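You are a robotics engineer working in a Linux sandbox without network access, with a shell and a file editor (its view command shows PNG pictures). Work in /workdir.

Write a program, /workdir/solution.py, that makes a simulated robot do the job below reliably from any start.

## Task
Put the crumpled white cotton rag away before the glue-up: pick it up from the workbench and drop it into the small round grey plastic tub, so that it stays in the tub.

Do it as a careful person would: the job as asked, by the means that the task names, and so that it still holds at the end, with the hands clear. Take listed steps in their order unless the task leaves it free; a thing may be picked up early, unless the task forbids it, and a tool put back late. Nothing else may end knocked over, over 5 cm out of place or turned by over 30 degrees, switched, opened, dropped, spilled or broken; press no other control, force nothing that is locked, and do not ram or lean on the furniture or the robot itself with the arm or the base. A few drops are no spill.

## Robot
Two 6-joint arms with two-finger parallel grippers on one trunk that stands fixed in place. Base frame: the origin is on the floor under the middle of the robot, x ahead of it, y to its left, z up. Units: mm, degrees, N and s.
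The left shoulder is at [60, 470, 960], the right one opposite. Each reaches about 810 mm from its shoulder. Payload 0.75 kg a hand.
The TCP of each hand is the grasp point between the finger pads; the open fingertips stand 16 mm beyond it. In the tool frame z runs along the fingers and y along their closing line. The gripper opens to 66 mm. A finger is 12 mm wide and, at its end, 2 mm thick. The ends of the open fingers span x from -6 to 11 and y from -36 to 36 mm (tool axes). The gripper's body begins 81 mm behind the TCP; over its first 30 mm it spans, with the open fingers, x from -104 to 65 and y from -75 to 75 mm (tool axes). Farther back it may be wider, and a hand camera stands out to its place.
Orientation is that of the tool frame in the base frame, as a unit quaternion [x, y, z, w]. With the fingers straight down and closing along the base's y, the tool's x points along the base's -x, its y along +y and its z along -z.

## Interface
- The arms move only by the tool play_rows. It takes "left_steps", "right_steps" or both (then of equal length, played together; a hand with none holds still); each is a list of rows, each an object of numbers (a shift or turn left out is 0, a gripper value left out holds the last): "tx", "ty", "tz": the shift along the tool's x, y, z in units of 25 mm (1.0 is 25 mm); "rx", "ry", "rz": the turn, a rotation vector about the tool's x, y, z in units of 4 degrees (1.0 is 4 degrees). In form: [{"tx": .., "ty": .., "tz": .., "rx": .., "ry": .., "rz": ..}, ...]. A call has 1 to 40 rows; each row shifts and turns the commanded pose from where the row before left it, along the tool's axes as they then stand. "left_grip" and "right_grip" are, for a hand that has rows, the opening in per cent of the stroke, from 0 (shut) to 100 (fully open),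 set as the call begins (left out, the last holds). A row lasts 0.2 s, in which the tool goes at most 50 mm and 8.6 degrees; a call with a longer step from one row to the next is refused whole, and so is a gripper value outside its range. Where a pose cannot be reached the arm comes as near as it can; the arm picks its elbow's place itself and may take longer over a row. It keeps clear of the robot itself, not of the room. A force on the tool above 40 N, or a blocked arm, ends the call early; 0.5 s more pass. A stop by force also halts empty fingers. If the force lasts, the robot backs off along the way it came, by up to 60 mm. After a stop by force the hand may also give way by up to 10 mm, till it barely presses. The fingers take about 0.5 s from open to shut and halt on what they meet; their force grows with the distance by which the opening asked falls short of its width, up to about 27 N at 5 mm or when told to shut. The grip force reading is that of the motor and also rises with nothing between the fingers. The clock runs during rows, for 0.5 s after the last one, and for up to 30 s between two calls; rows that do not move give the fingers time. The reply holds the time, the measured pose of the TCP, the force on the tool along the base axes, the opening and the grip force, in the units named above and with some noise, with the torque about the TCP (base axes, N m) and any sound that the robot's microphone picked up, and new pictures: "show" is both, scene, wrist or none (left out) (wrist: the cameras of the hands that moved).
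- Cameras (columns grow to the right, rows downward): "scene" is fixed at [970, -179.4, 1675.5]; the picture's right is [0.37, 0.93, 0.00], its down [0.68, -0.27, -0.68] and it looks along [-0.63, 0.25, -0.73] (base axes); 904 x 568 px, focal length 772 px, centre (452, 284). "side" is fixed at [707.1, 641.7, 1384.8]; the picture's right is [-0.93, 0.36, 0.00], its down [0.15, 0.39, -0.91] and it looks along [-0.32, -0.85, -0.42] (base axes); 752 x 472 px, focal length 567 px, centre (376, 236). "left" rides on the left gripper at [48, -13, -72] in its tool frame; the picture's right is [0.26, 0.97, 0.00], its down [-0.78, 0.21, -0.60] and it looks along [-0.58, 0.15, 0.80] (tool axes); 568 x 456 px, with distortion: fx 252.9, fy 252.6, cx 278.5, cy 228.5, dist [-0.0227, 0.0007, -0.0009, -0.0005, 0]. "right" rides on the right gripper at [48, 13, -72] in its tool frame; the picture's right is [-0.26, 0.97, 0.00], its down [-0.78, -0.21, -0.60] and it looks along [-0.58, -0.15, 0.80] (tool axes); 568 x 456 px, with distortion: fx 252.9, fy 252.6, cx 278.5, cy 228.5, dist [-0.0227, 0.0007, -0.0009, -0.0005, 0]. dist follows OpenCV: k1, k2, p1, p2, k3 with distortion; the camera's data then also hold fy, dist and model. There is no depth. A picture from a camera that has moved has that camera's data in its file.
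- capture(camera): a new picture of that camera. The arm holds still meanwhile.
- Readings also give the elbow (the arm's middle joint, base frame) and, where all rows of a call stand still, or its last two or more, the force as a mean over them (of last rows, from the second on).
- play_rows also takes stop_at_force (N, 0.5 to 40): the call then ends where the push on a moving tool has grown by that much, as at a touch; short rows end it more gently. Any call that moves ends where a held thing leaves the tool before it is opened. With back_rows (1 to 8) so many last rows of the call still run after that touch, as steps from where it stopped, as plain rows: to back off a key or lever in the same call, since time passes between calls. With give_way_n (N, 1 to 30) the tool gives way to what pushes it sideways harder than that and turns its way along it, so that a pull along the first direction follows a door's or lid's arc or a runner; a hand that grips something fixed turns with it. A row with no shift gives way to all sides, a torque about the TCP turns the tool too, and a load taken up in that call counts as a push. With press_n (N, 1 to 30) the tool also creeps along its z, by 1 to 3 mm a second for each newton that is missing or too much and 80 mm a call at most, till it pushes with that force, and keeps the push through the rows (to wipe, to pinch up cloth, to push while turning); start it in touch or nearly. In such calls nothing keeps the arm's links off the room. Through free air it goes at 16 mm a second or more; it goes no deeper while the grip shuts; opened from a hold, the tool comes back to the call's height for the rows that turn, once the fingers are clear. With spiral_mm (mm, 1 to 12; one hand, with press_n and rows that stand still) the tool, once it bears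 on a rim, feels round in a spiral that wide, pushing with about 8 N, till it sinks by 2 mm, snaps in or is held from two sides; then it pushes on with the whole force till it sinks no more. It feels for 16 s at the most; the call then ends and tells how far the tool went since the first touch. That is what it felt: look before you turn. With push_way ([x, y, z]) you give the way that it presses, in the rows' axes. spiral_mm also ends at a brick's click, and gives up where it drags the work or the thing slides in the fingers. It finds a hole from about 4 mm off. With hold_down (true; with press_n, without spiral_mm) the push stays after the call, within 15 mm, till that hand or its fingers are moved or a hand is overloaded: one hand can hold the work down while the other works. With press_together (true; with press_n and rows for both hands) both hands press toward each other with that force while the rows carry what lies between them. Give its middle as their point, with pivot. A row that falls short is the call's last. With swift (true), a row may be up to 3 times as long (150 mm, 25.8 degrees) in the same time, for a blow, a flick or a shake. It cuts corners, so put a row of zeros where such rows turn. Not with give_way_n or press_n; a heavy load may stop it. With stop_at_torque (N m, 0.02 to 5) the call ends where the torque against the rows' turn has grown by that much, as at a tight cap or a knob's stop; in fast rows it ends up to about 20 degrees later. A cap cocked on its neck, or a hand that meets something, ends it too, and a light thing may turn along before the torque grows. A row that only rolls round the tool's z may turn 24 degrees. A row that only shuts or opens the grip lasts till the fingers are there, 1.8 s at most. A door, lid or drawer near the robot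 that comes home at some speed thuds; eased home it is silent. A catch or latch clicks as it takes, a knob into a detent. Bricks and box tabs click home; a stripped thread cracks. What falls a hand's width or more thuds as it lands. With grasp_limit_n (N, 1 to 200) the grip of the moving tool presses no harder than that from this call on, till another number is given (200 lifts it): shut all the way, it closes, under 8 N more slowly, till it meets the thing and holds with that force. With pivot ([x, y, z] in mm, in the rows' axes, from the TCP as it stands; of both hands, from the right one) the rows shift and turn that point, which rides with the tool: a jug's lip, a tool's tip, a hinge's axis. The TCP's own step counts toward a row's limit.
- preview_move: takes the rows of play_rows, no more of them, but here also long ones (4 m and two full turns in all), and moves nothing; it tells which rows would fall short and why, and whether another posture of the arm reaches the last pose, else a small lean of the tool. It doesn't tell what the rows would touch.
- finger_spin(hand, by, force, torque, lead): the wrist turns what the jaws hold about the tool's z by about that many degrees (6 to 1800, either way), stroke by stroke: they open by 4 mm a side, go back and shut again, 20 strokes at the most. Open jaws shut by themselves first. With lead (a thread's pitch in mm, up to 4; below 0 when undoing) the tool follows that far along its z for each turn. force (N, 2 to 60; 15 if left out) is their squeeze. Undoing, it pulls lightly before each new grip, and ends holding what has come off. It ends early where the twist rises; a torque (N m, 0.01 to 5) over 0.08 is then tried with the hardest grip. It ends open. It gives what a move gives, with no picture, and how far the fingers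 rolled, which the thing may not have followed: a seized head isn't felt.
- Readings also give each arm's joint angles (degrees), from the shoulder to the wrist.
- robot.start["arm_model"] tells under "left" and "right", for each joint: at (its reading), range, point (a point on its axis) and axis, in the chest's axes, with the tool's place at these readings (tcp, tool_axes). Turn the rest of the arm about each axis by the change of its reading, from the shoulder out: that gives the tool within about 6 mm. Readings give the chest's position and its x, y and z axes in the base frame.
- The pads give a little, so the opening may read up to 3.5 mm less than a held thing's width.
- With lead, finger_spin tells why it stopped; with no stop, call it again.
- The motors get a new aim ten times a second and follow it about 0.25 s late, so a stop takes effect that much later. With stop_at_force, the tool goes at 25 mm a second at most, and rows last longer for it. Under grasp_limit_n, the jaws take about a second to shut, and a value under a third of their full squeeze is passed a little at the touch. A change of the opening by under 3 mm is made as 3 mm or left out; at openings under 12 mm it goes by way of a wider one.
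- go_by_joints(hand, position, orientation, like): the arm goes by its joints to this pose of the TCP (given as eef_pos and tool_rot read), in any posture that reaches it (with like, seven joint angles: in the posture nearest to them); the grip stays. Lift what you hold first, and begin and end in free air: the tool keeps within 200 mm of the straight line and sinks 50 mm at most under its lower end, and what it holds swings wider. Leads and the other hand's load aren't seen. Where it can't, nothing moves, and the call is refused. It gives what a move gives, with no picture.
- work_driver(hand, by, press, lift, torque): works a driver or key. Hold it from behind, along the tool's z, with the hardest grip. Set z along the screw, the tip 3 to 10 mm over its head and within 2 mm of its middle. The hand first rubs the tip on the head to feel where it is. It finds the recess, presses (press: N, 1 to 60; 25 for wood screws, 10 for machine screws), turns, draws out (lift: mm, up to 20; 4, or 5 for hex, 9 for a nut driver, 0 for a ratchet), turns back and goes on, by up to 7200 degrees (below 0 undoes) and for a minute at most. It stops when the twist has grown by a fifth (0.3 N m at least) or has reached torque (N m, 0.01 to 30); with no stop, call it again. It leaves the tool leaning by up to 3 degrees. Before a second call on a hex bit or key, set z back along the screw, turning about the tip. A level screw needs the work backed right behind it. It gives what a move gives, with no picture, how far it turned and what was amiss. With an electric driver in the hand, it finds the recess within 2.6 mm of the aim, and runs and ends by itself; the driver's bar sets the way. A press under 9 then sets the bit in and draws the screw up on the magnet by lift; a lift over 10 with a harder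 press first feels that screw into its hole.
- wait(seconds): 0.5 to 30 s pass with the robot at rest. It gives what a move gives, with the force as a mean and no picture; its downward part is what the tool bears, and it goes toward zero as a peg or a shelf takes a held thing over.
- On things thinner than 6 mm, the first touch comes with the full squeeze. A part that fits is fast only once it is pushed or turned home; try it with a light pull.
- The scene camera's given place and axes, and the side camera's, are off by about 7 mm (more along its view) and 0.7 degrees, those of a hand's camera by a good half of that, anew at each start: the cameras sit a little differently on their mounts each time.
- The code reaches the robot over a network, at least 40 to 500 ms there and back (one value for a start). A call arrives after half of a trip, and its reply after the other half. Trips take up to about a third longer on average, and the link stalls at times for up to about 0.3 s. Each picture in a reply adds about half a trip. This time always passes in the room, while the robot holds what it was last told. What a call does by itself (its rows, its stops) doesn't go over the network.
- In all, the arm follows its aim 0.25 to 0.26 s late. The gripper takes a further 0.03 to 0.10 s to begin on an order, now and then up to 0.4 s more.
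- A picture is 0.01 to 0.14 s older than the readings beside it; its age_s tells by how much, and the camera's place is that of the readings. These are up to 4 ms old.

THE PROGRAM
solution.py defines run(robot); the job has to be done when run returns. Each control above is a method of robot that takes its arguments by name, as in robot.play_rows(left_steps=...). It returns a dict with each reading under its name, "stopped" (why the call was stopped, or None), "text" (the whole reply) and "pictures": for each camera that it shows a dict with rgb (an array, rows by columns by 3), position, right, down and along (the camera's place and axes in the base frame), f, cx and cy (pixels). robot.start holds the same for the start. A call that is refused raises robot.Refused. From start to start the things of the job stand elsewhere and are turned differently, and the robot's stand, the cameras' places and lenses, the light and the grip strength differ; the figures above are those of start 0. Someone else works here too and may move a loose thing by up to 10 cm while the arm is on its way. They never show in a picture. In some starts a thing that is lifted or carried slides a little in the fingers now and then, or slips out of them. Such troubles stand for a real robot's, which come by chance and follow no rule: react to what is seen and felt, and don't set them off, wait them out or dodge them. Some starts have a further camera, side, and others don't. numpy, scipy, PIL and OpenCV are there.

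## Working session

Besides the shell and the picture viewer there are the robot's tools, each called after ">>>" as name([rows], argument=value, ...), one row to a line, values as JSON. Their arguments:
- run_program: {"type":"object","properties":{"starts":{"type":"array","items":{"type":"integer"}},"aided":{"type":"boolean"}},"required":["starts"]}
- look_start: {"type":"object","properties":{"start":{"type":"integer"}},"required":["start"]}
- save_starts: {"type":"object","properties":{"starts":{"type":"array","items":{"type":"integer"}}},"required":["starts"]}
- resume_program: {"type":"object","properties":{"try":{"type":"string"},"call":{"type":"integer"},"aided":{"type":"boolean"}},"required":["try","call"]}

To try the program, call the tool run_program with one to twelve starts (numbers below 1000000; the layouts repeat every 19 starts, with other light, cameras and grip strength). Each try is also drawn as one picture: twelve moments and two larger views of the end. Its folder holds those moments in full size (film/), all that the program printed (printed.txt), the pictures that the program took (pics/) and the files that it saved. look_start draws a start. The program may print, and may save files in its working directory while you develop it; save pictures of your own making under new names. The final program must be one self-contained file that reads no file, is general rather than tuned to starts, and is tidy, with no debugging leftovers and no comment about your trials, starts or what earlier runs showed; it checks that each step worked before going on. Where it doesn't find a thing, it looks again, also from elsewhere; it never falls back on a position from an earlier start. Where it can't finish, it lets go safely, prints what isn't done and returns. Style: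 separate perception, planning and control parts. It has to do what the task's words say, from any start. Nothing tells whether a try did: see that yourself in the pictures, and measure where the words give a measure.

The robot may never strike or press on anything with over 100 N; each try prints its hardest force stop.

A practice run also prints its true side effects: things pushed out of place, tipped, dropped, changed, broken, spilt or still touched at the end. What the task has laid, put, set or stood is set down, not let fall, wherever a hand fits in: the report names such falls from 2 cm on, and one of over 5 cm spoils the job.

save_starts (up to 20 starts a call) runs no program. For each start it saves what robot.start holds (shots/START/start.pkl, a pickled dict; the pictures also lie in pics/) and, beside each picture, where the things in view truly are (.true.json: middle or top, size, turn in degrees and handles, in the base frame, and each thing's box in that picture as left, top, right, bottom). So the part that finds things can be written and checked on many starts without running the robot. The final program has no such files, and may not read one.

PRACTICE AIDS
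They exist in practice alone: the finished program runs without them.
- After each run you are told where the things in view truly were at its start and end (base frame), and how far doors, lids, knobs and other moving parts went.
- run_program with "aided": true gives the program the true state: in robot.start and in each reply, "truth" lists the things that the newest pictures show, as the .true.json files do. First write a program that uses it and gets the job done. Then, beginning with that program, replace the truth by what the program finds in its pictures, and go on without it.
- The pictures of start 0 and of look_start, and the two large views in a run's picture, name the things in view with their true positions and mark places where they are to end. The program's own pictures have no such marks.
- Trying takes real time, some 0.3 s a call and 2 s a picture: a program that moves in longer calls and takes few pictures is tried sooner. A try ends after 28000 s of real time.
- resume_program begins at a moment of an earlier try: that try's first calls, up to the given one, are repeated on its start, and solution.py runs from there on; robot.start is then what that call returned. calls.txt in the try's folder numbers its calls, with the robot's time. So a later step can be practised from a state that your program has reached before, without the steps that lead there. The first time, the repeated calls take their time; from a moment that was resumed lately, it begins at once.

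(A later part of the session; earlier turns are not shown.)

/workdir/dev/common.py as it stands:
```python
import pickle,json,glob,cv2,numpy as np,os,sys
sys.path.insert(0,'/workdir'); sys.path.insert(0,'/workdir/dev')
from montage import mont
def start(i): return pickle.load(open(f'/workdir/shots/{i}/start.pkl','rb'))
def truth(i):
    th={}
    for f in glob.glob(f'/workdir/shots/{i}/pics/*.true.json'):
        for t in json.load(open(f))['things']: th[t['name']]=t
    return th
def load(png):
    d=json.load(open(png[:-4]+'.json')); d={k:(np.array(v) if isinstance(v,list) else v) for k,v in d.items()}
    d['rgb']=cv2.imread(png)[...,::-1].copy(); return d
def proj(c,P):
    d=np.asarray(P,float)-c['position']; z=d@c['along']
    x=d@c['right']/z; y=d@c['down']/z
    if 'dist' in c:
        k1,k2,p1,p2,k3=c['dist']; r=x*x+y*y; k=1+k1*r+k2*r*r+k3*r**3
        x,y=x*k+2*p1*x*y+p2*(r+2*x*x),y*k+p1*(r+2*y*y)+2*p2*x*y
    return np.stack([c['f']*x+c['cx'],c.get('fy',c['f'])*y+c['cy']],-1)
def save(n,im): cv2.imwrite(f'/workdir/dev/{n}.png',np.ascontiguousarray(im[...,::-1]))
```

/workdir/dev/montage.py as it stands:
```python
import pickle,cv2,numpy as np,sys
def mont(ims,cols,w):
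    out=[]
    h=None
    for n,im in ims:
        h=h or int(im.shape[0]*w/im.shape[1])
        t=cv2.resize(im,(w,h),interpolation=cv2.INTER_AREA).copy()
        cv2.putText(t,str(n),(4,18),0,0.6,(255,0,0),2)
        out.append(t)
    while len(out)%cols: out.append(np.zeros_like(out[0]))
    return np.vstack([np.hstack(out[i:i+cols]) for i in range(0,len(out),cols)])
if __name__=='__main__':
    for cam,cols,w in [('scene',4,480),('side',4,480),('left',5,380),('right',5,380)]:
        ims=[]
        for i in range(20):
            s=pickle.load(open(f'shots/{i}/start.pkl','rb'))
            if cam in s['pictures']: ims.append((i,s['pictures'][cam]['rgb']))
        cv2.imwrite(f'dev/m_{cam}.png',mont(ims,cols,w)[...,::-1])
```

>>> run_program(starts=[1,6,16,18,21,31], aided=true)

```text
start 1: the program crashed; ended at 3 s after 1 calls; force stops 0; side effects: none; picture: runs/008_start1/film.png
truly, at the start (base frame, mm): cotton rag middle [734.0, 167.0, 910.0], its own corners [[817.0, 148.0, 901.0], [710.0, 106.0, 901.0], [675.0, 113.0, 903.0], [701.0, 203.0, 901.0]], 44% lying open; duct end cap middle [513.0, -15.0, 933.0], turned -80.0 degrees; glue brush middle [650.0, -570.0, 993.0], turned 179.0 degrees; beech tenon middle [638.0, -456.0, 906.0], turned -46.0 degrees; beech tenon middle [638.0, -496.0, 906.0], turned 12.0 degrees; beech tenon middle [638.0, -423.0, 906.0], turned 93.0 degrees; beech tenon middle [638.0, -529.0, 906.0], turned -27.0 degrees; brush tin middle [650.0, -590.0, 945.0], turned -180.0 degrees
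truly, at the end (base frame, mm): cotton rag middle [734.0, 167.0, 910.0], its own corners [[817.0, 148.0, 901.0], [710.0, 106.0, 901.0], [675.0, 113.0, 903.0], [701.0, 203.0, 901.0]], 44% lying open; duct end cap middle [513.0, -15.0, 933.0], turned -80.0 degrees; tape measure middle [650.0, -250.0, 933.0], turned -140.0 degrees; beech tenon middle [638.0, -423.0, 906.0], turned 93.0 degrees
   TRUE start rag [734.0, 167.0, 910.0] top 939.0 tub [513. -15. 933.] -80.0 corner r [(206, 903.0), (345, 901.0), (349, 909.0), (246, 906.0), (345, 901.0), (231, 901.0), (206, 903.0), (288, 901.0)]
solution.py:52: RuntimeWarning: invalid value encountered in arccos
  print(s.h[0],tag,'t',rep['time'],'cmd',np.round(p),'err',np.round(s.mp-p,1),'lean',round(np.degrees(np.arccos(-R[2,2]))),'F',rep[s.h+'_wrist_force'],'w',rep[s.h+'_width'],rep[s.h+'_grip_force'],rep['stopped'] or '',[l for l in rep['text'].split('\n') if not l.startswith(('left_','right_','chest','time','left joints','right joints','stopped'))] or '')
Traceback (most recent call last):
  File "solution.py", line 67, in run
    b.go(pose('right',at(tub()-230*ur,1130)),tag='watch',show='both'); say('watch')
    ~~~~^^^^^^^^^^^^^^^^^^^^^^^^^^^^^^^^^^^^^^^^^^^^^^^^^^^^^^^^^^^^^
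  File "solution.py", line 52, in go
    print(s.h[0],tag,'t',rep['time'],'cmd',np.round(p),'err',np.round(s.mp-p,1),'lean',round(np.degrees(np.arccos(-R[2,2]))),'F',rep[s.h+'_wrist_force'],'w',rep[s.h+'_width'],rep[s.h+'_grip_force'],rep['stopped'] or '',[l for l in rep['text'].split('\n') if not l.startswith(('left_','right_','chest','time','left joints','right joints','stopped'))] or '')
                                                                                       ~~~~~^^^^^^^^^^^^^^^^^^^^^^^^^^^^^^^^
ValueError: cannot convert float NaN to integer

start 6: the program ran to its end; ended at 37 s after 19 calls; force stops 0; side effects: none; picture: runs/008_start6/film.png
truly, at the start (base frame, mm): cotton rag middle [684.0, 67.0, 910.0], its own corners [[767.0, 48.0, 901.0], [660.0, 5.0, 901.0], [625.0, 12.0, 903.0], [651.0, 103.0, 901.0]], 44% lying open; duct end cap middle [583.0, -62.0, 933.0], turned -98.0 degrees
truly, at the end (base frame, mm): cotton rag middle [592.0, -55.0, 918.0], its own corners [[622.0, -97.0, 950.0], [626.0, -74.0, 905.0], [584.0, -94.0, 908.0], [569.0, -16.0, 906.0]], 24% lying open; duct end cap middle [583.0, -62.0, 933.0], turned -98.0 degrees; tape measure middle [600.0, -350.0, 933.0], turned -140.0 degrees; sanding block middle [710.0, -300.0, 915.0], turned -175.0 degrees; pencil middle [780.0, -205.0, 904.0], turned -176.0 degrees; beech tenon middle [587.0, -524.0, 906.0], turned 93.0 degrees
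33.] -98.0 corner r [(85, 903.0), (214, 901.0), (226, 909.0), (142, 906.0), (214, 901.0), (102, 901.0), (85, 903.0), (178, 901.0)]
l pre2 t 9.0 cmd [680.  70. 960.] err [-0.8  1.1 -2.8] lean 54 F [-25.3, 17.0, -1.6] w 66.0 0.0  
   TRUE pre2 rag [684.0, 67.0, 910.0] top 939.0 tub [583. -62. 933.] -98.0 corner r [(85, 903.0), (214, 901.0), (226, 909.0), (142, 906.0), (214, 901.0), (102, 901.0), (85, 903.0), (178, 901.0)]
l down t 11.3 cmd [688.  64. 908.] err [-0.   0.  11.4] lean 54 F [-21.9, 13.1, 6.0] w 65.9 0.1  
l shut t 14.1 cmd [688.  64. 908.] err [-0.4 -2.4 10.3] lean 54 F [-2.6, 1.1, 8.1] w 4.6 29.0  
l lift t 16.9 cmd [ 663.   81. 1070.] err [  1.5  -3.  -34.2] lean 58 F [-2.1, 0.0, -8.4] w 4.4 28.9  
   TRUE lift rag [670.0, 83.0, 1014.0] top 1044.0 tub [583. -62. 933.] -98.0 corner r [(199, 1004.0), (209, 1007.0), (184, 1039.0), (147, 988.0), (199, 1004.0), (159, 968.0), (136, 958.0), (184, 1039.0)]
l short t 19.7 cmd [ 506.   16. 1070.] err [  5.5  -0.1 -18.9] lean 47 F [17.1, -17.2, 3.0] w 4.4 29.4  
   TRUE short rag [511.0, 21.0, 1026.0] top 1063.0 tub [583. -62. 933.] -98.0 corner r [(45, 1034.0), (83, 1012.0), (161, 1061.0), (164, 1009.0), (44, 1004.0), (93, 978.0), (123, 972.0), (161, 1061.0)]
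l over t 22.0 cmd [ 558.  -37. 1060.] err [-0.5  2.1  0.3] lean 57 F [-20.2, 21.0, -6.6] w 4.4 29.0  
   TRUE over rag [564.0, -31.0, 1036.0] top 1067.0 tub [583. -62. 933.] -98.0 corner r [(46, 1027.0), (45, 1029.0), (92, 1060.0), (87, 1009.0), (46, 1027.0), (11, 991.0), (44, 980.0), (92, 1060.0)]
l in t 28.1 cmd [590. -69. 980.] err [-0.9  0.4 -0.1] lean 62 F [-23.6, 24.3, -2.3] w 4.4 29.0  
   TRUE in rag [599.0, -64.0, 957.0] top 987.0 tub [583. -62. 933.] -98.0 corner r [(70, 984.0), (75, 962.0), (48, 975.0), (38, 925.0), (75, 962.0), (44, 914.0), (28, 905.0), (48, 975.0)]
l open t 30.2 cmd [590. -69. 980.] err [-0.1 -0.6  1.3] lean 62 F [6.3, -7.3, 6.0] w 65.9 0.2  
l away t 34.4 cmd [ 464.   59. 1110.] err [  3.7  -3.3 -18.2] lean 27 F [-1.5, 2.5, -9.4] w 65.9 0.0  
   TRUE away rag [592.0, -55.0, 918.0] top 950.0 tub [583. -62. 933.] -98.0 corner r [(49, 932.0), (50, 915.0), (51, 915.0), (41, 914.0), (52, 950.0), (45, 905.0), (32, 908.0), (48, 906.0)]
r check t 36.4 cmd [ 496. -130. 1090.] err [-3.  -2.9  2.8] lean 18 F [-22.2, -17.7, -13.3] w 66.0 0.2  
   TRUE end rag [592.0, -55.0, 918.0] top 950.0 tub [583. -62. 933.] -98.0 corner r [(49, 932.0), (50, 915.0), (51, 915.0), (41, 914.0), (52, 950.0), (45, 905.0), (32, 908.0), (48, 906.0)]

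start 16: the program crashed; ended at 3 s after 1 calls; force stops 0; side effects: none; picture: runs/008_start16/film.png
truly, at the start (base frame, mm): cotton rag middle [684.0, 67.0, 910.0], its own corners [[767.0, 48.0, 901.0], [660.0, 5.0, 901.0], [625.0, 12.0, 903.0], [651.0, 103.0, 901.0]], 44% lying open; duct end cap middle [408.0, -145.0, 933.0], turned 39.0 degrees
truly, at the end (base frame, mm): cotton rag middle [684.0, 67.0, 910.0], its own corners [[767.0, 48.0, 901.0], [660.0, 5.0, 901.0], [625.0, 12.0, 903.0], [651.0, 103.0, 901.0]], 44% lying open; duct end cap middle [408.0, -145.0, 933.0], turned 39.0 degrees; tape measure middle [600.0, -350.0, 933.0], turned -140.0 degrees
   TRUE start rag [684.0, 67.0, 910.0] top 939.0 tub [ 408. -145.  933.] 39.0 corner r [(268, 903.0), (408, 901.0), (409, 909.0), (303, 906.0), (408, 901.0), (293, 901.0), (268, 903.0), (347, 901.0)]
solution.py:52: RuntimeWarning: invalid value encountered in arccos
  print(s.h[0],tag,'t',rep['time'],'cmd',np.round(p),'err',np.round(s.mp-p,1),'lean',round(np.degrees(np.arccos(-R[2,2]))),'F',rep[s.h+'_wrist_force'],'w',rep[s.h+'_width'],rep[s.h+'_grip_force'],rep['stopped'] or '',[l for l in rep['text'].split('\n') if not l.startswith(('left_','right_','chest','time','left joints','right joints','stopped'))] or '')
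Traceback (most recent call last):
  File "solution.py", line 67, in run
    b.go(pose('right',at(tub()-230*ur,1130)),tag='watch',show='both'); say('watch')
    ~~~~^^^^^^^^^^^^^^^^^^^^^^^^^^^^^^^^^^^^^^^^^^^^^^^^^^^^^^^^^^^^^
  File "solution.py", line 52, in go
    print(s.h[0],tag,'t',rep['time'],'cmd',np.round(p),'err',np.round(s.mp-p,1),'lean',round(np.degrees(np.arccos(-R[2,2]))),'F',rep[s.h+'_wrist_force'],'w',rep[s.h+'_width'],rep[s.h+'_grip_force'],rep['stopped'] or '',[l for l in rep['text'].split('\n') if not l.startswith(('left_','right_','chest','time','left joints','right joints','stopped'))] or '')
                                                                                       ~~~~~^^^^^^^^^^^^^^^^^^^^^^^^^^^^^^^^
ValueError: cannot convert float NaN to integer

start 18: the program crashed; ended at 37 s after 17 calls; force stops 0; side effects: none; picture: runs/008_start18/film.png
truly, at the start (base frame, mm): cotton rag middle [684.0, 117.0, 910.0], its own corners [[767.0, 98.0, 901.0], [660.0, 56.0, 901.0], [625.0, 63.0, 903.0], [651.0, 153.0, 901.0]], 44% lying open; duct end cap middle [487.0, 39.0, 933.0], turned 38.0 degrees; glue brush middle [600.0, -620.0, 993.0], turned 179.0 degrees; beech tenon middle [588.0, -473.0, 906.0], turned 93.0 degrees; beech tenon middle [588.0, -506.0, 906.0], turned -46.0 degrees; beech tenon middle [588.0, -546.0, 906.0], turned 12.0 degrees; beech tenon middle [588.0, -579.0, 906.0], turned -27.0 degrees; brush tin middle [600.0, -640.0, 945.0], turned -180.0 degrees; tape measure middle [600.0, -300.0, 933.0], turned -140.0 degrees
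truly, at the end (base frame, mm): cotton rag middle [487.0, 37.0, 920.0], its own corners [[524.0, 23.0, 905.0], [460.0, 0.0, 905.0], [441.0, 16.0, 915.0], [488.0, 87.0, 905.0]], 27% lying open; duct end cap middle [487.0, 39.0, 933.0], turned 38.0 degrees; tape measure middle [600.0, -300.0, 933.0], turned -140.0 degrees; sanding block middle [710.0, -250.0, 915.0], turned -175.0 degrees
67, 995.0), (197, 980.0), (169, 973.0), (200, 1022.0)]
l short t 21.8 cmd [ 410.  117. 1070.] err [  5.6  -4.1 -16. ] lean 4 F [20.9, -20.8, 8.6] w 4.6 20.0  
   TRUE short rag [401.0, 120.0, 1033.0] top 1073.0 tub [487.  39. 933.] 38.0 corner r [(60, 1011.0), (64, 963.0), (176, 1064.0), (169, 1057.0), (64, 963.0), (134, 997.0), (157, 1009.0), (148, 1072.0)]
l over t 24.2 cmd [ 462.   64. 1060.] err [-3.1  2.7  4.3] lean 18 F [-19.9, 19.9, -11.3] w 4.6 19.9  
   TRUE over rag [451.0, 69.0, 1041.0] top 1080.0 tub [487.  39. 933.] 38.0 corner r [(21, 1005.0), (22, 987.0), (113, 1058.0), (106, 1053.0), (22, 987.0), (53, 1003.0), (84, 1009.0), (86, 1072.0)]
l in t 30.4 cmd [494.  32. 980.] err [-0.2 -0.5  2.1] lean 19 F [-23.1, 23.2, -9.1] w 4.6 20.0  
   TRUE in rag [485.0, 34.0, 960.0] top 997.0 tub [487.  39. 933.] 38.0 corner r [(51, 940.0), (53, 950.0), (42, 990.0), (64, 979.0), (46, 905.0), (17, 921.0), (51, 940.0), (42, 990.0)]
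l open t 32.5 cmd [494.  32. 980.] err [ 0.2 -0.6  1.9] lean 19 F [-3.1, 3.5, 1.8] w 65.9 0.1  
solution.py:52: RuntimeWarning: invalid value encountered in arccos
  print(s.h[0],tag,'t',rep['time'],'cmd',np.round(p),'err',np.round(s.mp-p,1),'lean',round(np.degrees(np.arccos(-R[2,2]))),'F',rep[s.h+'_wrist_force'],'w',rep[s.h+'_width'],rep[s.h+'_grip_force'],rep['stopped'] or '',[l for l in rep['text'].split('\n') if not l.startswith(('left_','right_','chest','time','left joints','right joints','stopped'))] or '')
Traceback (most recent call last):
  File "solution.py", line 85, in run
    a.go(P(0,0,1040),pose('left',at(c-170*u,1110)),tag='away',show='both',step=15); say('away')
    ~~~~^^^^^^^^^^^^^^^^^^^^^^^^^^^^^^^^^^^^^^^^^^^^^^^^^^^^^^^^^^^^^^^^^^^^^^^^^^
  File "solution.py", line 52, in go
    print(s.h[0],tag,'t',rep['time'],'cmd',np.round(p),'err',np.round(s.mp-p,1),'lean',round(np.degrees(np.arccos(-R[2,2]))),'F',rep[s.h+'_wrist_force'],'w',rep[s.h+'_width'],rep[s.h+'_grip_force'],rep['stopped'] or '',[l for l in rep['text'].split('\n') if not l.startswith(('left_','right_','chest','time','left joints','right joints','stopped'))] or '')
                                                                                       ~~~~~^^^^^^^^^^^^^^^^^^^^^^^^^^^^^^^^
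ValueError: cannot convert float NaN to integer

start 21: the program crashed; ended at 2 s after 1 calls; force stops 0; side effects: none; picture: runs/008_start21/film.png
truly, at the start (base frame, mm): cotton rag middle [684.0, 117.0, 910.0], its own corners [[767.0, 98.0, 901.0], [660.0, 55.0, 901.0], [625.0, 62.0, 903.0], [651.0, 153.0, 901.0]], 44% lying open; duct end cap middle [450.0, -104.0, 933.0], turned 178.0 degrees; tape measure middle [600.0, -300.0, 933.0], turned -140.0 degrees
truly, at the end (base frame, mm): cotton rag middle [684.0, 117.0, 910.0], its own corners [[767.0, 98.0, 901.0], [660.0, 55.0, 901.0], [625.0, 62.0, 903.0], [651.0, 153.0, 901.0]], 44% lying open; duct end cap middle [450.0, -104.0, 933.0], turned 178.0 degrees; tape measure middle [600.0, -300.0, 933.0], turned -140.0 degrees; beech tenon middle [587.0, -474.0, 906.0], turned 93.0 degrees
   TRUE start rag [684.0, 117.0, 910.0] top 939.0 tub [ 450. -104.  933.] 178.0 corner r [(241, 903.0), (376, 901.0), (384, 909.0), (284, 906.0), (376, 901.0), (263, 901.0), (241, 903.0), (326, 901.0)]
solution.py:52: RuntimeWarning: invalid value encountered in arccos
  print(s.h[0],tag,'t',rep['time'],'cmd',np.round(p),'err',np.round(s.mp-p,1),'lean',round(np.degrees(np.arccos(-R[2,2]))),'F',rep[s.h+'_wrist_force'],'w',rep[s.h+'_width'],rep[s.h+'_grip_force'],rep['stopped'] or '',[l for l in rep['text'].split('\n') if not l.startswith(('left_','right_','chest','time','left joints','right joints','stopped'))] or '')
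Traceback (most recent call last):
  File "solution.py", line 67, in run
    b.go(pose('right',at(tub()-230*ur,1130)),tag='watch',show='both'); say('watch')
    ~~~~^^^^^^^^^^^^^^^^^^^^^^^^^^^^^^^^^^^^^^^^^^^^^^^^^^^^^^^^^^^^^
  File "solution.py", line 52, in go
    print(s.h[0],tag,'t',rep['time'],'cmd',np.round(p),'err',np.round(s.mp-p,1),'lean',round(np.degrees(np.arccos(-R[2,2]))),'F',rep[s.h+'_wrist_force'],'w',rep[s.h+'_width'],rep[s.h+'_grip_force'],rep['stopped'] or '',[l for l in rep['text'].split('\n') if not l.startswith(('left_','right_','chest','time','left joints','right joints','stopped'))] or '')
                                                                                       ~~~~~^^^^^^^^^^^^^^^^^^^^^^^^^^^^^^^^
ValueError: cannot convert float NaN to integer

start 31: the program crashed; ended at 2 s after 1 calls; force stops 0; side effects: none; picture: runs/008_start31/film.png
truly, at the start (base frame, mm): cotton rag middle [684.0, 117.0, 910.0], its own corners [[767.0, 98.0, 901.0], [660.0, 56.0, 901.0], [625.0, 63.0, 903.0], [651.0, 153.0, 901.0]], 44% lying open; duct end cap middle [468.0, -50.0, 933.0], turned 87.0 degrees; tape measure middle [600.0, -300.0, 933.0], turned -140.0 degrees
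truly, at the end (base frame, mm): cotton rag middle [684.0, 117.0, 910.0], its own corners [[767.0, 98.0, 901.0], [660.0, 56.0, 901.0], [625.0, 63.0, 903.0], [651.0, 153.0, 901.0]], 44% lying open; duct end cap middle [468.0, -50.0, 933.0], turned 87.0 degrees; tape measure middle [600.0, -300.0, 933.0], turned -140.0 degrees; beech tenon middle [588.0, -473.0, 906.0], turned 93.0 degrees
   TRUE start rag [684.0, 117.0, 910.0] top 939.0 tub [468. -50. 933.] 87.0 corner r [(193, 903.0), (334, 901.0), (335, 909.0), (231, 906.0), (334, 901.0), (219, 901.0), (193, 903.0), (273, 901.0)]
solution.py:52: RuntimeWarning: invalid value encountered in arccos
  print(s.h[0],tag,'t',rep['time'],'cmd',np.round(p),'err',np.round(s.mp-p,1),'lean',round(np.degrees(np.arccos(-R[2,2]))),'F',rep[s.h+'_wrist_force'],'w',rep[s.h+'_width'],rep[s.h+'_grip_force'],rep['stopped'] or '',[l for l in rep['text'].split('\n') if not l.startswith(('left_','right_','chest','time','left joints','right joints','stopped'))] or '')
Traceback (most recent call last):
  File "solution.py", line 67, in run
    b.go(pose('right',at(tub()-230*ur,1130)),tag='watch',show='both'); say('watch')
    ~~~~^^^^^^^^^^^^^^^^^^^^^^^^^^^^^^^^^^^^^^^^^^^^^^^^^^^^^^^^^^^^^
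  File "solution.py", line 52, in go
    print(s.h[0],tag,'t',rep['time'],'cmd',np.round(p),'err',np.round(s.mp-p,1),'lean',round(np.degrees(np.arccos(-R[2,2]))),'F',rep[s.h+'_wrist_force'],'w',rep[s.h+'_width'],rep[s.h+'_grip_force'],rep['stopped'] or '',[l for l in rep['text'].split('\n') if not l.startswith(('left_','right_','chest','time','left joints','right joints','stopped'))] or '')
                                                                                       ~~~~~^^^^^^^^^^^^^^^^^^^^^^^^^^^^^^^^
ValueError: cannot convert float NaN to integer
```

```bash
cd /workdir; python3 - <<'E'
for f in ['dev/head2.py','solution.py']:
    s=open(f).read()
    s=s.replace("np.arccos(-R[2,2])","np.arccos(min(1,-R[2,2]))")
    s=s.replace("LOG=[]\n","LOG=[]\n_pr=print\ndef print(*a): _pr(*a,file=open('trace.txt','a'),flush=True)\n")
    open(f,'w').write(s)
E
```

```text
(no output)
```

>>> run_program(starts=[1,16,21,31,35,36,43,47], aided=true)

```text
start 1: the program ran to its end; ended at 47 s after 19 calls; force stops 0; side effects: none; picture: runs/009_start1/film.png
truly, at the start (base frame, mm): cotton rag middle [734.0, 167.0, 910.0], its own corners [[817.0, 148.0, 901.0], [710.0, 106.0, 901.0], [675.0, 113.0, 903.0], [701.0, 203.0, 901.0]], 44% lying open; duct end cap middle [513.0, -15.0, 933.0], turned -80.0 degrees; glue brush middle [650.0, -570.0, 993.0], turned 179.0 degrees; beech tenon middle [638.0, -456.0, 906.0], turned -46.0 degrees; beech tenon middle [638.0, -496.0, 906.0], turned 12.0 degrees; beech tenon middle [638.0, -423.0, 906.0], turned 93.0 degrees; beech tenon middle [638.0, -529.0, 906.0], turned -27.0 degrees; brush tin middle [650.0, -590.0, 945.0], turned -180.0 degrees
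truly, at the end (base frame, mm): cotton rag middle [518.0, -7.0, 920.0], its own corners [[542.0, -54.0, 905.0], [489.0, -40.0, 905.0], [464.0, -31.0, 913.0], [504.0, 34.0, 908.0]], 28% lying open; duct end cap middle [513.0, -15.0, 933.0], turned -80.0 degrees; tape measure middle [650.0, -250.0, 933.0], turned -140.0 degrees; sanding block middle [760.0, -200.0, 915.0], turned -175.0 degrees; beech tenon middle [638.0, -423.0, 906.0], turned 93.0 degrees; pencil middle [830.0, -105.0, 904.0], turned -176.0 degrees

start 16: the program ran to its end; ended at 42 s after 19 calls; force stops 0; side effects: none; picture: runs/009_start16/film.png
truly, at the start (base frame, mm): cotton rag middle [684.0, 67.0, 910.0], its own corners [[767.0, 48.0, 901.0], [660.0, 5.0, 901.0], [625.0, 12.0, 903.0], [651.0, 103.0, 901.0]], 44% lying open; duct end cap middle [408.0, -145.0, 933.0], turned 39.0 degrees
truly, at the end (base frame, mm): cotton rag middle [404.0, -142.0, 917.0], its own corners [[420.0, -153.0, 905.0], [381.0, -184.0, 905.0], [374.0, -182.0, 933.0], [384.0, -98.0, 929.0]], 31% lying open; duct end cap middle [408.0, -145.0, 933.0], turned 39.0 degrees; tape measure middle [600.0, -350.0, 933.0], turned -140.0 degrees; sanding block middle [710.0, -300.0, 915.0], turned -175.0 degrees; beech tenon middle [587.0, -524.0, 906.0], turned 93.0 degrees

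start 21: the program ran to its end; ended at 41 s after 19 calls; force stops 0; side effects: none; picture: runs/009_start21/film.png
truly, at the start (base frame, mm): cotton rag middle [684.0, 117.0, 910.0], its own corners [[767.0, 98.0, 901.0], [660.0, 55.0, 901.0], [625.0, 62.0, 903.0], [651.0, 153.0, 901.0]], 44% lying open; duct end cap middle [450.0, -104.0, 933.0], turned 178.0 degrees; tape measure middle [600.0, -300.0, 933.0], turned -140.0 degrees
truly, at the end (base frame, mm): cotton rag middle [449.0, -105.0, 921.0], its own corners [[497.0, -117.0, 912.0], [421.0, -142.0, 905.0], [404.0, -128.0, 921.0], [438.0, -54.0, 913.0]], 27% lying open; duct end cap middle [450.0, -104.0, 933.0], turned 178.0 degrees; tape measure middle [600.0, -300.0, 933.0], turned -140.0 degrees; sanding block middle [710.0, -250.0, 915.0], turned -175.0 degrees; beech tenon middle [587.0, -474.0, 906.0], turned 93.0 degrees; beech tenon middle [587.0, -506.0, 906.0], turned -46.0 degrees

start 31: the program ran to its end; ended at 43 s after 19 calls; force stops 0; side effects: none; picture: runs/009_start31/film.png
truly, at the start (base frame, mm): cotton rag middle [684.0, 117.0, 910.0], its own corners [[767.0, 98.0, 901.0], [660.0, 56.0, 901.0], [625.0, 63.0, 903.0], [651.0, 153.0, 901.0]], 44% lying open; duct end cap middle [468.0, -50.0, 933.0], turned 87.0 degrees; tape measure middle [600.0, -300.0, 933.0], turned -140.0 degrees
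truly, at the end (base frame, mm): cotton rag middle [475.0, -49.0, 921.0], its own corners [[474.0, -98.0, 907.0], [491.0, -81.0, 907.0], [445.0, -89.0, 907.0], [458.0, 0.0, 917.0]], 29% lying open; duct end cap middle [468.0, -50.0, 933.0], turned 87.0 degrees; tape measure middle [600.0, -300.0, 933.0], turned -140.0 degrees; sanding block middle [710.0, -250.0, 915.0], turned -175.0 degrees; beech tenon middle [588.0, -473.0, 906.0], turned 93.0 degrees; pencil middle [780.0, -155.0, 904.0], turned -176.0 degrees

start 35: the program ran to its end; ended at 41 s after 19 calls; force stops 0; side effects: none; picture: runs/009_start35/film.png
truly, at the start (base frame, mm): cotton rag middle [684.0, 67.0, 910.0], its own corners [[767.0, 48.0, 901.0], [660.0, 5.0, 901.0], [625.0, 12.0, 903.0], [651.0, 103.0, 901.0]], 44% lying open; duct end cap middle [408.0, -145.0, 933.0], turned 39.0 degrees; tape measure middle [600.0, -350.0, 933.0], turned -140.0 degrees
truly, at the end (base frame, mm): cotton rag middle [408.0, -141.0, 924.0], its own corners [[431.0, -130.0, 905.0], [399.0, -177.0, 912.0], [378.0, -176.0, 905.0], [416.0, -88.0, 922.0]], 25% lying open; duct end cap middle [405.0, -139.0, 933.0], turned 33.0 degrees; tape measure middle [600.0, -350.0, 933.0], turned -140.0 degrees; sanding block middle [710.0, -300.0, 915.0], turned -175.0 degrees; beech tenon middle [587.0, -524.0, 906.0], turned 93.0 degrees

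start 36: the program ran to its end; ended at 46 s after 19 calls; force stops 0; side effects: none; picture: runs/009_start36/film.png
truly, at the start (base frame, mm): cotton rag middle [684.0, 217.0, 910.0], its own corners [[767.0, 198.0, 901.0], [660.0, 156.0, 901.0], [625.0, 163.0, 903.0], [651.0, 253.0, 901.0]], 44% lying open; duct end cap middle [539.0, -76.0, 933.0], turned 85.0 degrees; tape measure middle [600.0, -200.0, 933.0], turned -140.0 degrees
truly, at the end (base frame, mm): cotton rag middle [560.0, -79.0, 929.0], its own corners [[582.0, -103.0, 915.0], [558.0, -119.0, 907.0], [516.0, -102.0, 913.0], [562.0, -29.0, 941.0]], 24% lying open; duct end cap middle [539.0, -76.0, 933.0], turned 85.0 degrees; tape measure middle [600.0, -200.0, 933.0], turned -140.0 degrees; sanding block middle [710.0, -150.0, 915.0], turned -175.0 degrees; beech tenon middle [588.0, -373.0, 906.0], turned 93.0 degrees; beech tenon middle [588.0, -406.0, 906.0], turned -46.0 degrees; pencil middle [780.0, -55.0, 904.0], turned -176.0 degrees

start 43: the program ran to its end; ended at 39 s after 19 calls; force stops 0; side effects: none; picture: runs/009_start43/film.png
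truly, at the start (base frame, mm): cotton rag middle [734.0, 167.0, 910.0], its own corners [[817.0, 148.0, 901.0], [710.0, 106.0, 901.0], [675.0, 113.0, 903.0], [701.0, 203.0, 901.0]], 44% lying open; duct end cap middle [503.0, -101.0, 933.0], turned -118.0 degrees
truly, at the end (base frame, mm): cotton rag middle [511.0, -94.0, 922.0], its own corners [[520.0, -145.0, 905.0], [480.0, -123.0, 906.0], [453.0, -105.0, 910.0], [507.0, -49.0, 915.0]], 26% lying open; duct end cap middle [503.0, -101.0, 933.0], turned -118.0 degrees; tape measure middle [650.0, -250.0, 933.0], turned -140.0 degrees; beech tenon middle [638.0, -423.0, 906.0], turned 93.0 degrees; sanding block middle [760.0, -200.0, 915.0], turned -175.0 degrees; beech tenon middle [638.0, -456.0, 906.0], turned -46.0 degrees; beech tenon middle [638.0, -496.0, 906.0], turned 12.0 degrees

start 47: the program ran to its end; ended at 38 s after 19 calls; force stops 0; side effects: none; picture: runs/009_start47/film.png
truly, at the start (base frame, mm): cotton rag middle [734.0, 167.0, 910.0], its own corners [[817.0, 148.0, 901.0], [710.0, 105.0, 901.0], [675.0, 112.0, 903.0], [701.0, 203.0, 901.0]], 44% lying open; duct end cap middle [508.0, -5.0, 933.0], turned 105.0 degrees
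truly, at the end (base frame, mm): cotton rag middle [511.0, 1.0, 918.0], its own corners [[496.0, -40.0, 905.0], [485.0, -32.0, 906.0], [458.0, -15.0, 913.0], [496.0, 46.0, 930.0]], 29% lying open; duct end cap middle [508.0, -5.0, 933.0], turned 105.0 degrees; tape measure middle [650.0, -250.0, 933.0], turned -140.0 degrees; sanding block middle [760.0, -200.0, 915.0], turned -175.0 degrees; beech tenon middle [637.0, -424.0, 906.0], turned 93.0 degrees; pencil middle [830.0, -105.0, 904.0], turned -176.0 degrees
```

```bash
cd /workdir; for s in 1 16 21 31 35 36 43 47; do echo == $s; grep -E "^l (down|shut|lift|in|open)|TRUE end|stopped|\['" runs/009_start$s/trace.txt | cut -c1-220; done; ls runs/009_start35/pics | grep png | tr '\n' ' '
```

```text
== 1
l down t 13.4 cmd [739. 165. 908.] err [ 1.5 -0.  18.2] lean 52 F [-14.1, 6.2, 8.8] w 66.0 0.0  
l shut t 19.8 cmd [739. 165. 908.] err [ 4.2  3.1 17.4] lean 52 F [-6.1, 4.8, 7.7] w 6.6 3.5  
l lift t 22.8 cmd [ 711.  177. 1070.] err [  3.1  -1.1 -33. ] lean 56 F [-1.9, -0.1, -8.1] w 4.2 32.9  
l in t 36.9 cmd [520. -22. 980.] err [-1.1  1.4  0.7] lean 34 F [-21.3, 23.0, -7.2] w 4.2 33.3  
l open t 39.5 cmd [520. -22. 980.] err [-0.6  0.3  0.7] lean 34 F [-20.5, 22.5, -7.1] w 65.7 0.1  
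   TRUE end rag [518.0, -7.0, 920.0] top 943.0 tub [513. -15. 933.] -80.0 corner r [(51, 929.0), (51, 927.0), (52, 925.0), (52, 913.0), (49, 905.0), (35, 905.0), (52, 913.0), (50, 908.0)]
== 16
l down t 12.2 cmd [688.  64. 908.] err [ 2.1 -0.6 23.3] lean 54 F [-1.2, 0.7, 11.0] w 65.8 0.0  
l shut t 14.9 cmd [688.  64. 908.] err [ 2.  -3.9 20.2] lean 54 F [22.5, -15.5, 13.3] w 5.6 24.3  
l lift t 17.9 cmd [ 663.   81. 1070.] err [  1.2  -2.2 -36.4] lean 58 F [-1.8, 0.4, -9.3] w 4.3 20.3  
l in t 32.0 cmd [ 413. -154.  980.] err [-2.1  1.9  0.7] lean 47 F [-17.3, 30.1, -5.4] w 4.1 19.7  
l open t 34.5 cmd [ 413. -154.  980.] err [-2.   1.6  1. ] lean 47 F [-16.0, 27.1, -4.7] w 65.9 0.1  
   TRUE end rag [404.0, -142.0, 917.0] top 942.0 tub [ 408. -145.  933.] 39.0 corner r [(52, 923.0), (50, 915.0), (52, 915.0), (51, 928.0), (14, 905.0), (47, 905.0), (50, 933.0), (53, 929.0)]
== 21
l down t 11.8 cmd [688. 115. 908.] err [ 0.9 -0.5 11.8] lean 44 F [-24.2, 14.1, 3.5] w 66.1 0.1  
l shut t 15.1 cmd [688. 115. 908.] err [ 2.3 -1.1 11.9] lean 44 F [-14.2, 7.9, 2.4] w 3.8 33.3  
l lift t 18.0 cmd [ 662.  129. 1070.] err [  3.   -1.7 -30.2] lean 50 F [3.2, -1.4, -7.0] w 3.8 32.6  
l in t 31.3 cmd [ 456. -112.  980.] err [-1.3 -0.2  3.2] lean 43 F [-17.6, 24.4, -5.1] w 3.8 33.1  
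l open t 34.5 cmd [ 456. -112.  980.] err [-1.  -0.5  2.7] lean 43 F [3.9, -5.3, 1.6] w 66.1 0.1  
   TRUE end rag [449.0, -105.0, 921.0] top 963.0 tub [ 450. -104.  933.] 178.0 corner r [(52, 922.0), (41, 908.0), (52, 920.0), (52, 921.0), (49, 912.0), (48, 905.0), (52, 921.0), (51, 913.0)]
== 31
l down t 11.9 cmd [688. 115. 908.] err [ 1.2 -1.9 16.2] lean 44 F [0.9, -2.2, 8.8] w 66.1 0.0  
l shut t 18.2 cmd [688. 115. 908.] err [-0.1 -4.8 15.1] lean 44 F [-14.3, 7.1, 4.5] w 8.1 2.6  
l lift t 21.1 cmd [ 662.  129. 1070.] err [  1.9  -2.2 -29. ] lean 50 F [20.8, -13.1, 2.0] w 4.5 20.5  
l in t 34.0 cmd [474. -58. 980.] err [-2.6 -0.   1.5] lean 34 F [-19.3, 26.5, -7.0] w 4.5 21.0  
l open t 36.3 cmd [474. -58. 980.] err [-1.7 -1.1  0.5] lean 34 F [8.8, -9.7, 5.8] w 66.1 0.1  
   TRUE end rag [475.0, -49.0, 921.0] top 951.0 tub [468. -50. 933.] 87.0 corner r [(51, 926.0), (47, 924.0), (50, 911.0), (51, 910.0), (48, 907.0), (39, 907.0), (45, 907.0), (51, 917.0)]
== 35
l down t 11.8 cmd [688.  64. 908.] err [ 1.9 -1.1 23.4] lean 54 F [-23.8, 15.3, 10.9] w 65.7 0.0  
l shut t 18.0 cmd [688.  64. 908.] err [ 0.6 -5.3 19.9] lean 54 F [7.3, -7.7, 11.9] w 4.2 11.3  
l lift t 20.8 cmd [ 663.   81. 1070.] err [  2.5  -2.7 -41.4] lean 58 F [-0.8, -0.7, -9.7] w 4.2 10.6  
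l in t 33.0 cmd [ 413. -154.  980.] err [-2.3  3.1 -9.1] lean 47 F [-17.3, 29.8, -5.7] w 4.2 11.3  
l open t 35.1 cmd [ 413. -154.  980.] err [-0.2  1.8 -7.8] lean 47 F [5.1, -10.1, 6.4] w 65.5 0.1  
   TRUE end rag [408.0, -141.0, 924.0] top 959.0 tub [ 405. -139.  933.] 33.0 corner r [(46, 905.0), (41, 911.0), (52, 922.0), (51, 912.0), (28, 905.0), (38, 912.0), (46, 905.0), (52, 922.0)]
== 36
l down t 12.7 cmd [689. 215. 908.] err [ 1.   0.3 16.7] lean 30 F [-23.5, 10.4, 7.2] w 65.9 0.0  
l shut t 19.0 cmd [689. 215. 908.] err [ 3.8  2.  15.1] lean 30 F [-9.9, 6.2, 6.5] w 7.0 5.0  
l lift t 22.0 cmd [ 661.  226. 1070.] err [  2.7  -0.8 -29.1] lean 38 F [5.3, -2.3, -5.2] w 4.0 33.0  
l in t 36.3 cmd [546. -84. 980.] err [0.2 1.3 1.4] lean 54 F [-21.4, 25.2, -3.8] w 3.8 33.4  
l open t 38.9 cmd [546. -84. 980.] err [0.1 0.4 0.6] lean 54 F [0.7, -2.0, 3.8] w 66.1 0.0  
   TRUE end rag [560.0, -79.0, 929.0] top 980.0 tub [539. -76. 933.] 85.0 corner r [(46, 928.0), (55, 971.0), (52, 941.0), (39, 912.0), (51, 915.0), (47, 907.0), (35, 913.0), (52, 941.0)]
== 43
l down t 11.7 cmd [739. 165. 908.] err [ 1.2 -1.2 14.6] lean 52 F [-23.1, 10.8, 6.2] w 65.9 0.1  
l shut t 14.7 cmd [739. 165. 908.] err [ 2.4 -1.  13.7] lean 52 F [1.5, 0.1, 8.8] w 4.2 28.1  
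l lift t 17.6 cmd [ 711.  177. 1070.] err [  3.5  -1.5 -35.9] lean 56 F [2.3, -1.8, -7.6] w 4.2 28.4  
l in t 30.4 cmd [ 509. -109.  980.] err [-1.4  0.7  1.9] lean 53 F [-19.3, 22.7, -4.3] w 4.2 28.2  
l open t 32.6 cmd [ 509. -109.  980.] err [-0.7  0.1  1.2] lean 53 F [4.7, -6.1, 4.3] w 65.9 0.1  
   TRUE end rag [511.0, -94.0, 922.0] top 952.0 tub [ 503. -101.  933.] -118.0 corner r [(53, 942.0), (51, 925.0), (52, 922.0), (50, 910.0), (47, 905.0), (32, 906.0), (50, 910.0), (52, 915.0)]
== 47
l down t 11.3 cmd [739. 165. 908.] err [ 0.3 -0.7 14.8] lean 52 F [-14.8, 6.3, 7.5] w 65.8 0.1  
l shut t 14.5 cmd [739. 165. 908.] err [ 1.1 -2.5 14.2] lean 52 F [5.2, -3.0, 8.9] w 4.5 22.6  
l lift t 17.4 cmd [ 711.  177. 1070.] err [  2.6  -2.6 -35.5] lean 56 F [15.4, -7.8, -1.9] w 4.5 22.9  
l in t 29.5 cmd [515. -12. 980.] err [-3.   0.1  2.2] lean 31 F [-25.0, 26.6, -7.4] w 4.5 23.7  
l open t 31.6 cmd [515. -12. 980.] err [-2.  -0.8  2.3] lean 31 F [-17.3, 18.9, -5.0] w 66.1 0.1  
   TRUE end rag [511.0, 1.0, 918.0] top 942.0 tub [508.  -5. 933.] 105.0 corner r [(51, 917.0), (47, 916.0), (52, 930.0), (51, 913.0), (37, 905.0), (35, 906.0), (51, 913.0), (52, 930.0)]
000_left.png 000_right.png 000_scene.png 000_side.png 001_right.png 001_scene.png 002_left.png 002_scene.png 003_left.png 003_scene.png 004_left.png 008_left.png 008_scene.png 009_right.png 010_left.png 010_scene.png 011_right.png 012_side.png 013_left.png 013_scene.png 014_right.png 015_left.png 015_scene.png 016_right.png 018_left.png 018_scene.png 019_right.png 019_scene.png 020_side.png 
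```

View /workdir/runs/009_start35/film.png

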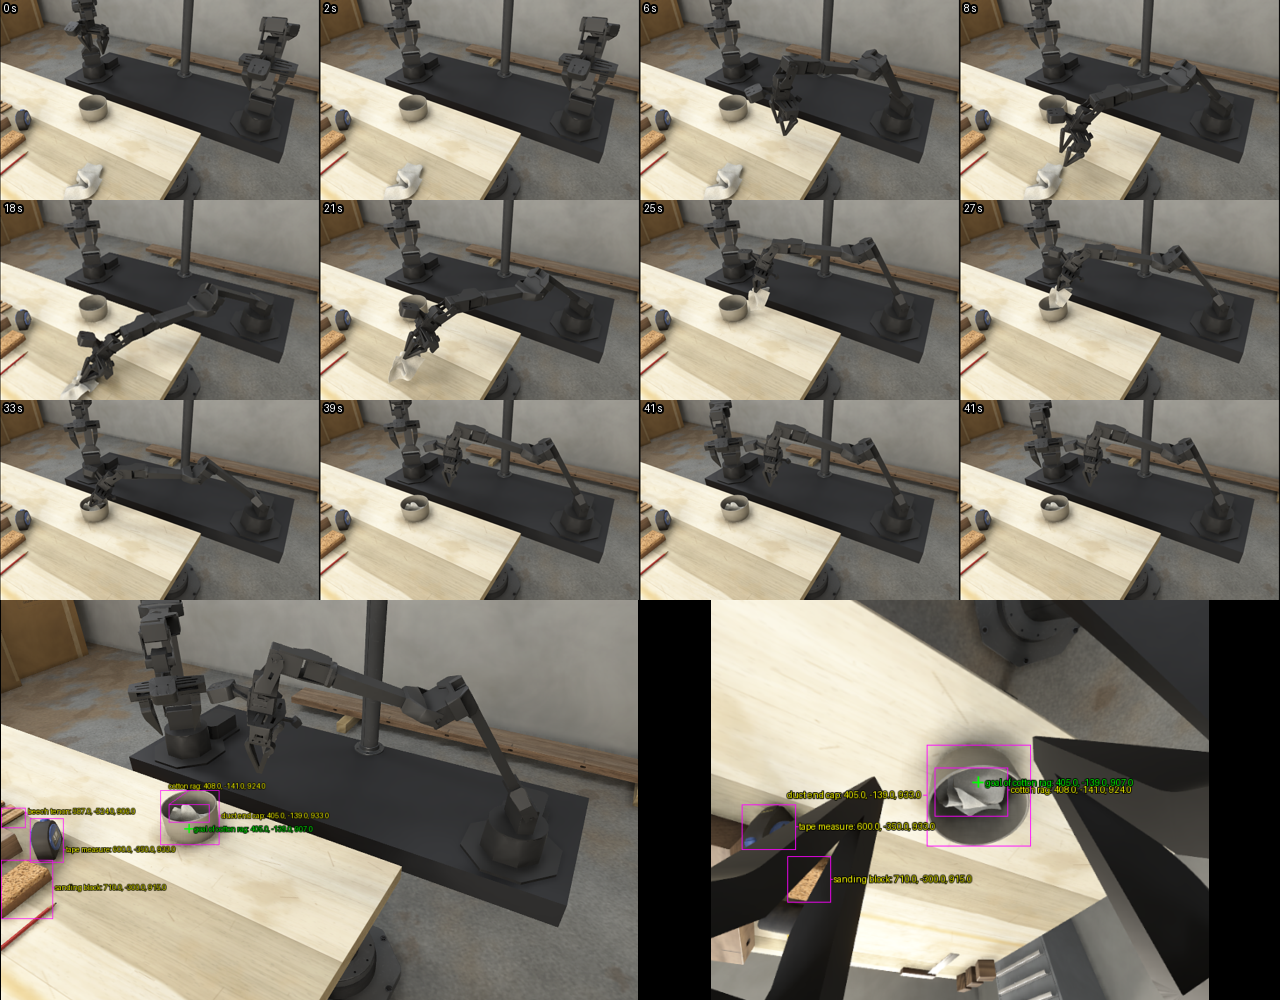

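```bash
cd /workdir; cat >> dev/common.py <<'E'
def runpics(d):
    """list of (tag, cam name, picture dict, truth dict, reply)"""
    L=pickle.load(open(d+'/log.pkl','rb')); out=[]
    files={}
    for f in sorted(glob.glob(d+'/pics/*.png')): files.setdefault(f.split('_')[-1][:-4],[]).append(f)
    for tag,rep,tr in L:
        for c,p in rep.get('pictures',{}).items():
            f=files[c].pop(0); q=dict(p); q['rgb']=cv2.imread(f)[...,::-1].copy(); q['file']=f
            out.append((tag,c,q,tr,rep))
    return out
def ring(c,r=56.5,z=965,n=60):
    a=np.linspace(0,2*np.pi,n,endpoint=False)
    return np.stack([c[0]+r*np.cos(a),c[1]+r*np.sin(a),0*a+z],-1)
def dots(im,uv,col=(255,0,0),r=1):
    for p in uv:
        if np.all(np.abs(p)<3000): cv2.circle(im,(int(round(p[0])),int(round(p[1]))),r,col,-1)
E
python3 -c "
import sys; sys.path.insert(0,'dev')
from common import *
ims=[]
for s in (1,16,31,36):
    for tag,c,p,tr,rep in runpics(f'runs/009_start{s}'):
        if (tag,c) in [('watch','right'),('short','left'),('over','right'),('away','left'),('check','right')]:
            im=p['rgb'].copy(); dots(im,proj(p,ring(tr['duct end cap']['centre'])))
            ims.append((f'{s} {tag} {c}',im))
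save('a',mont(ims,5,400))
"
```

```text
(no output)
```

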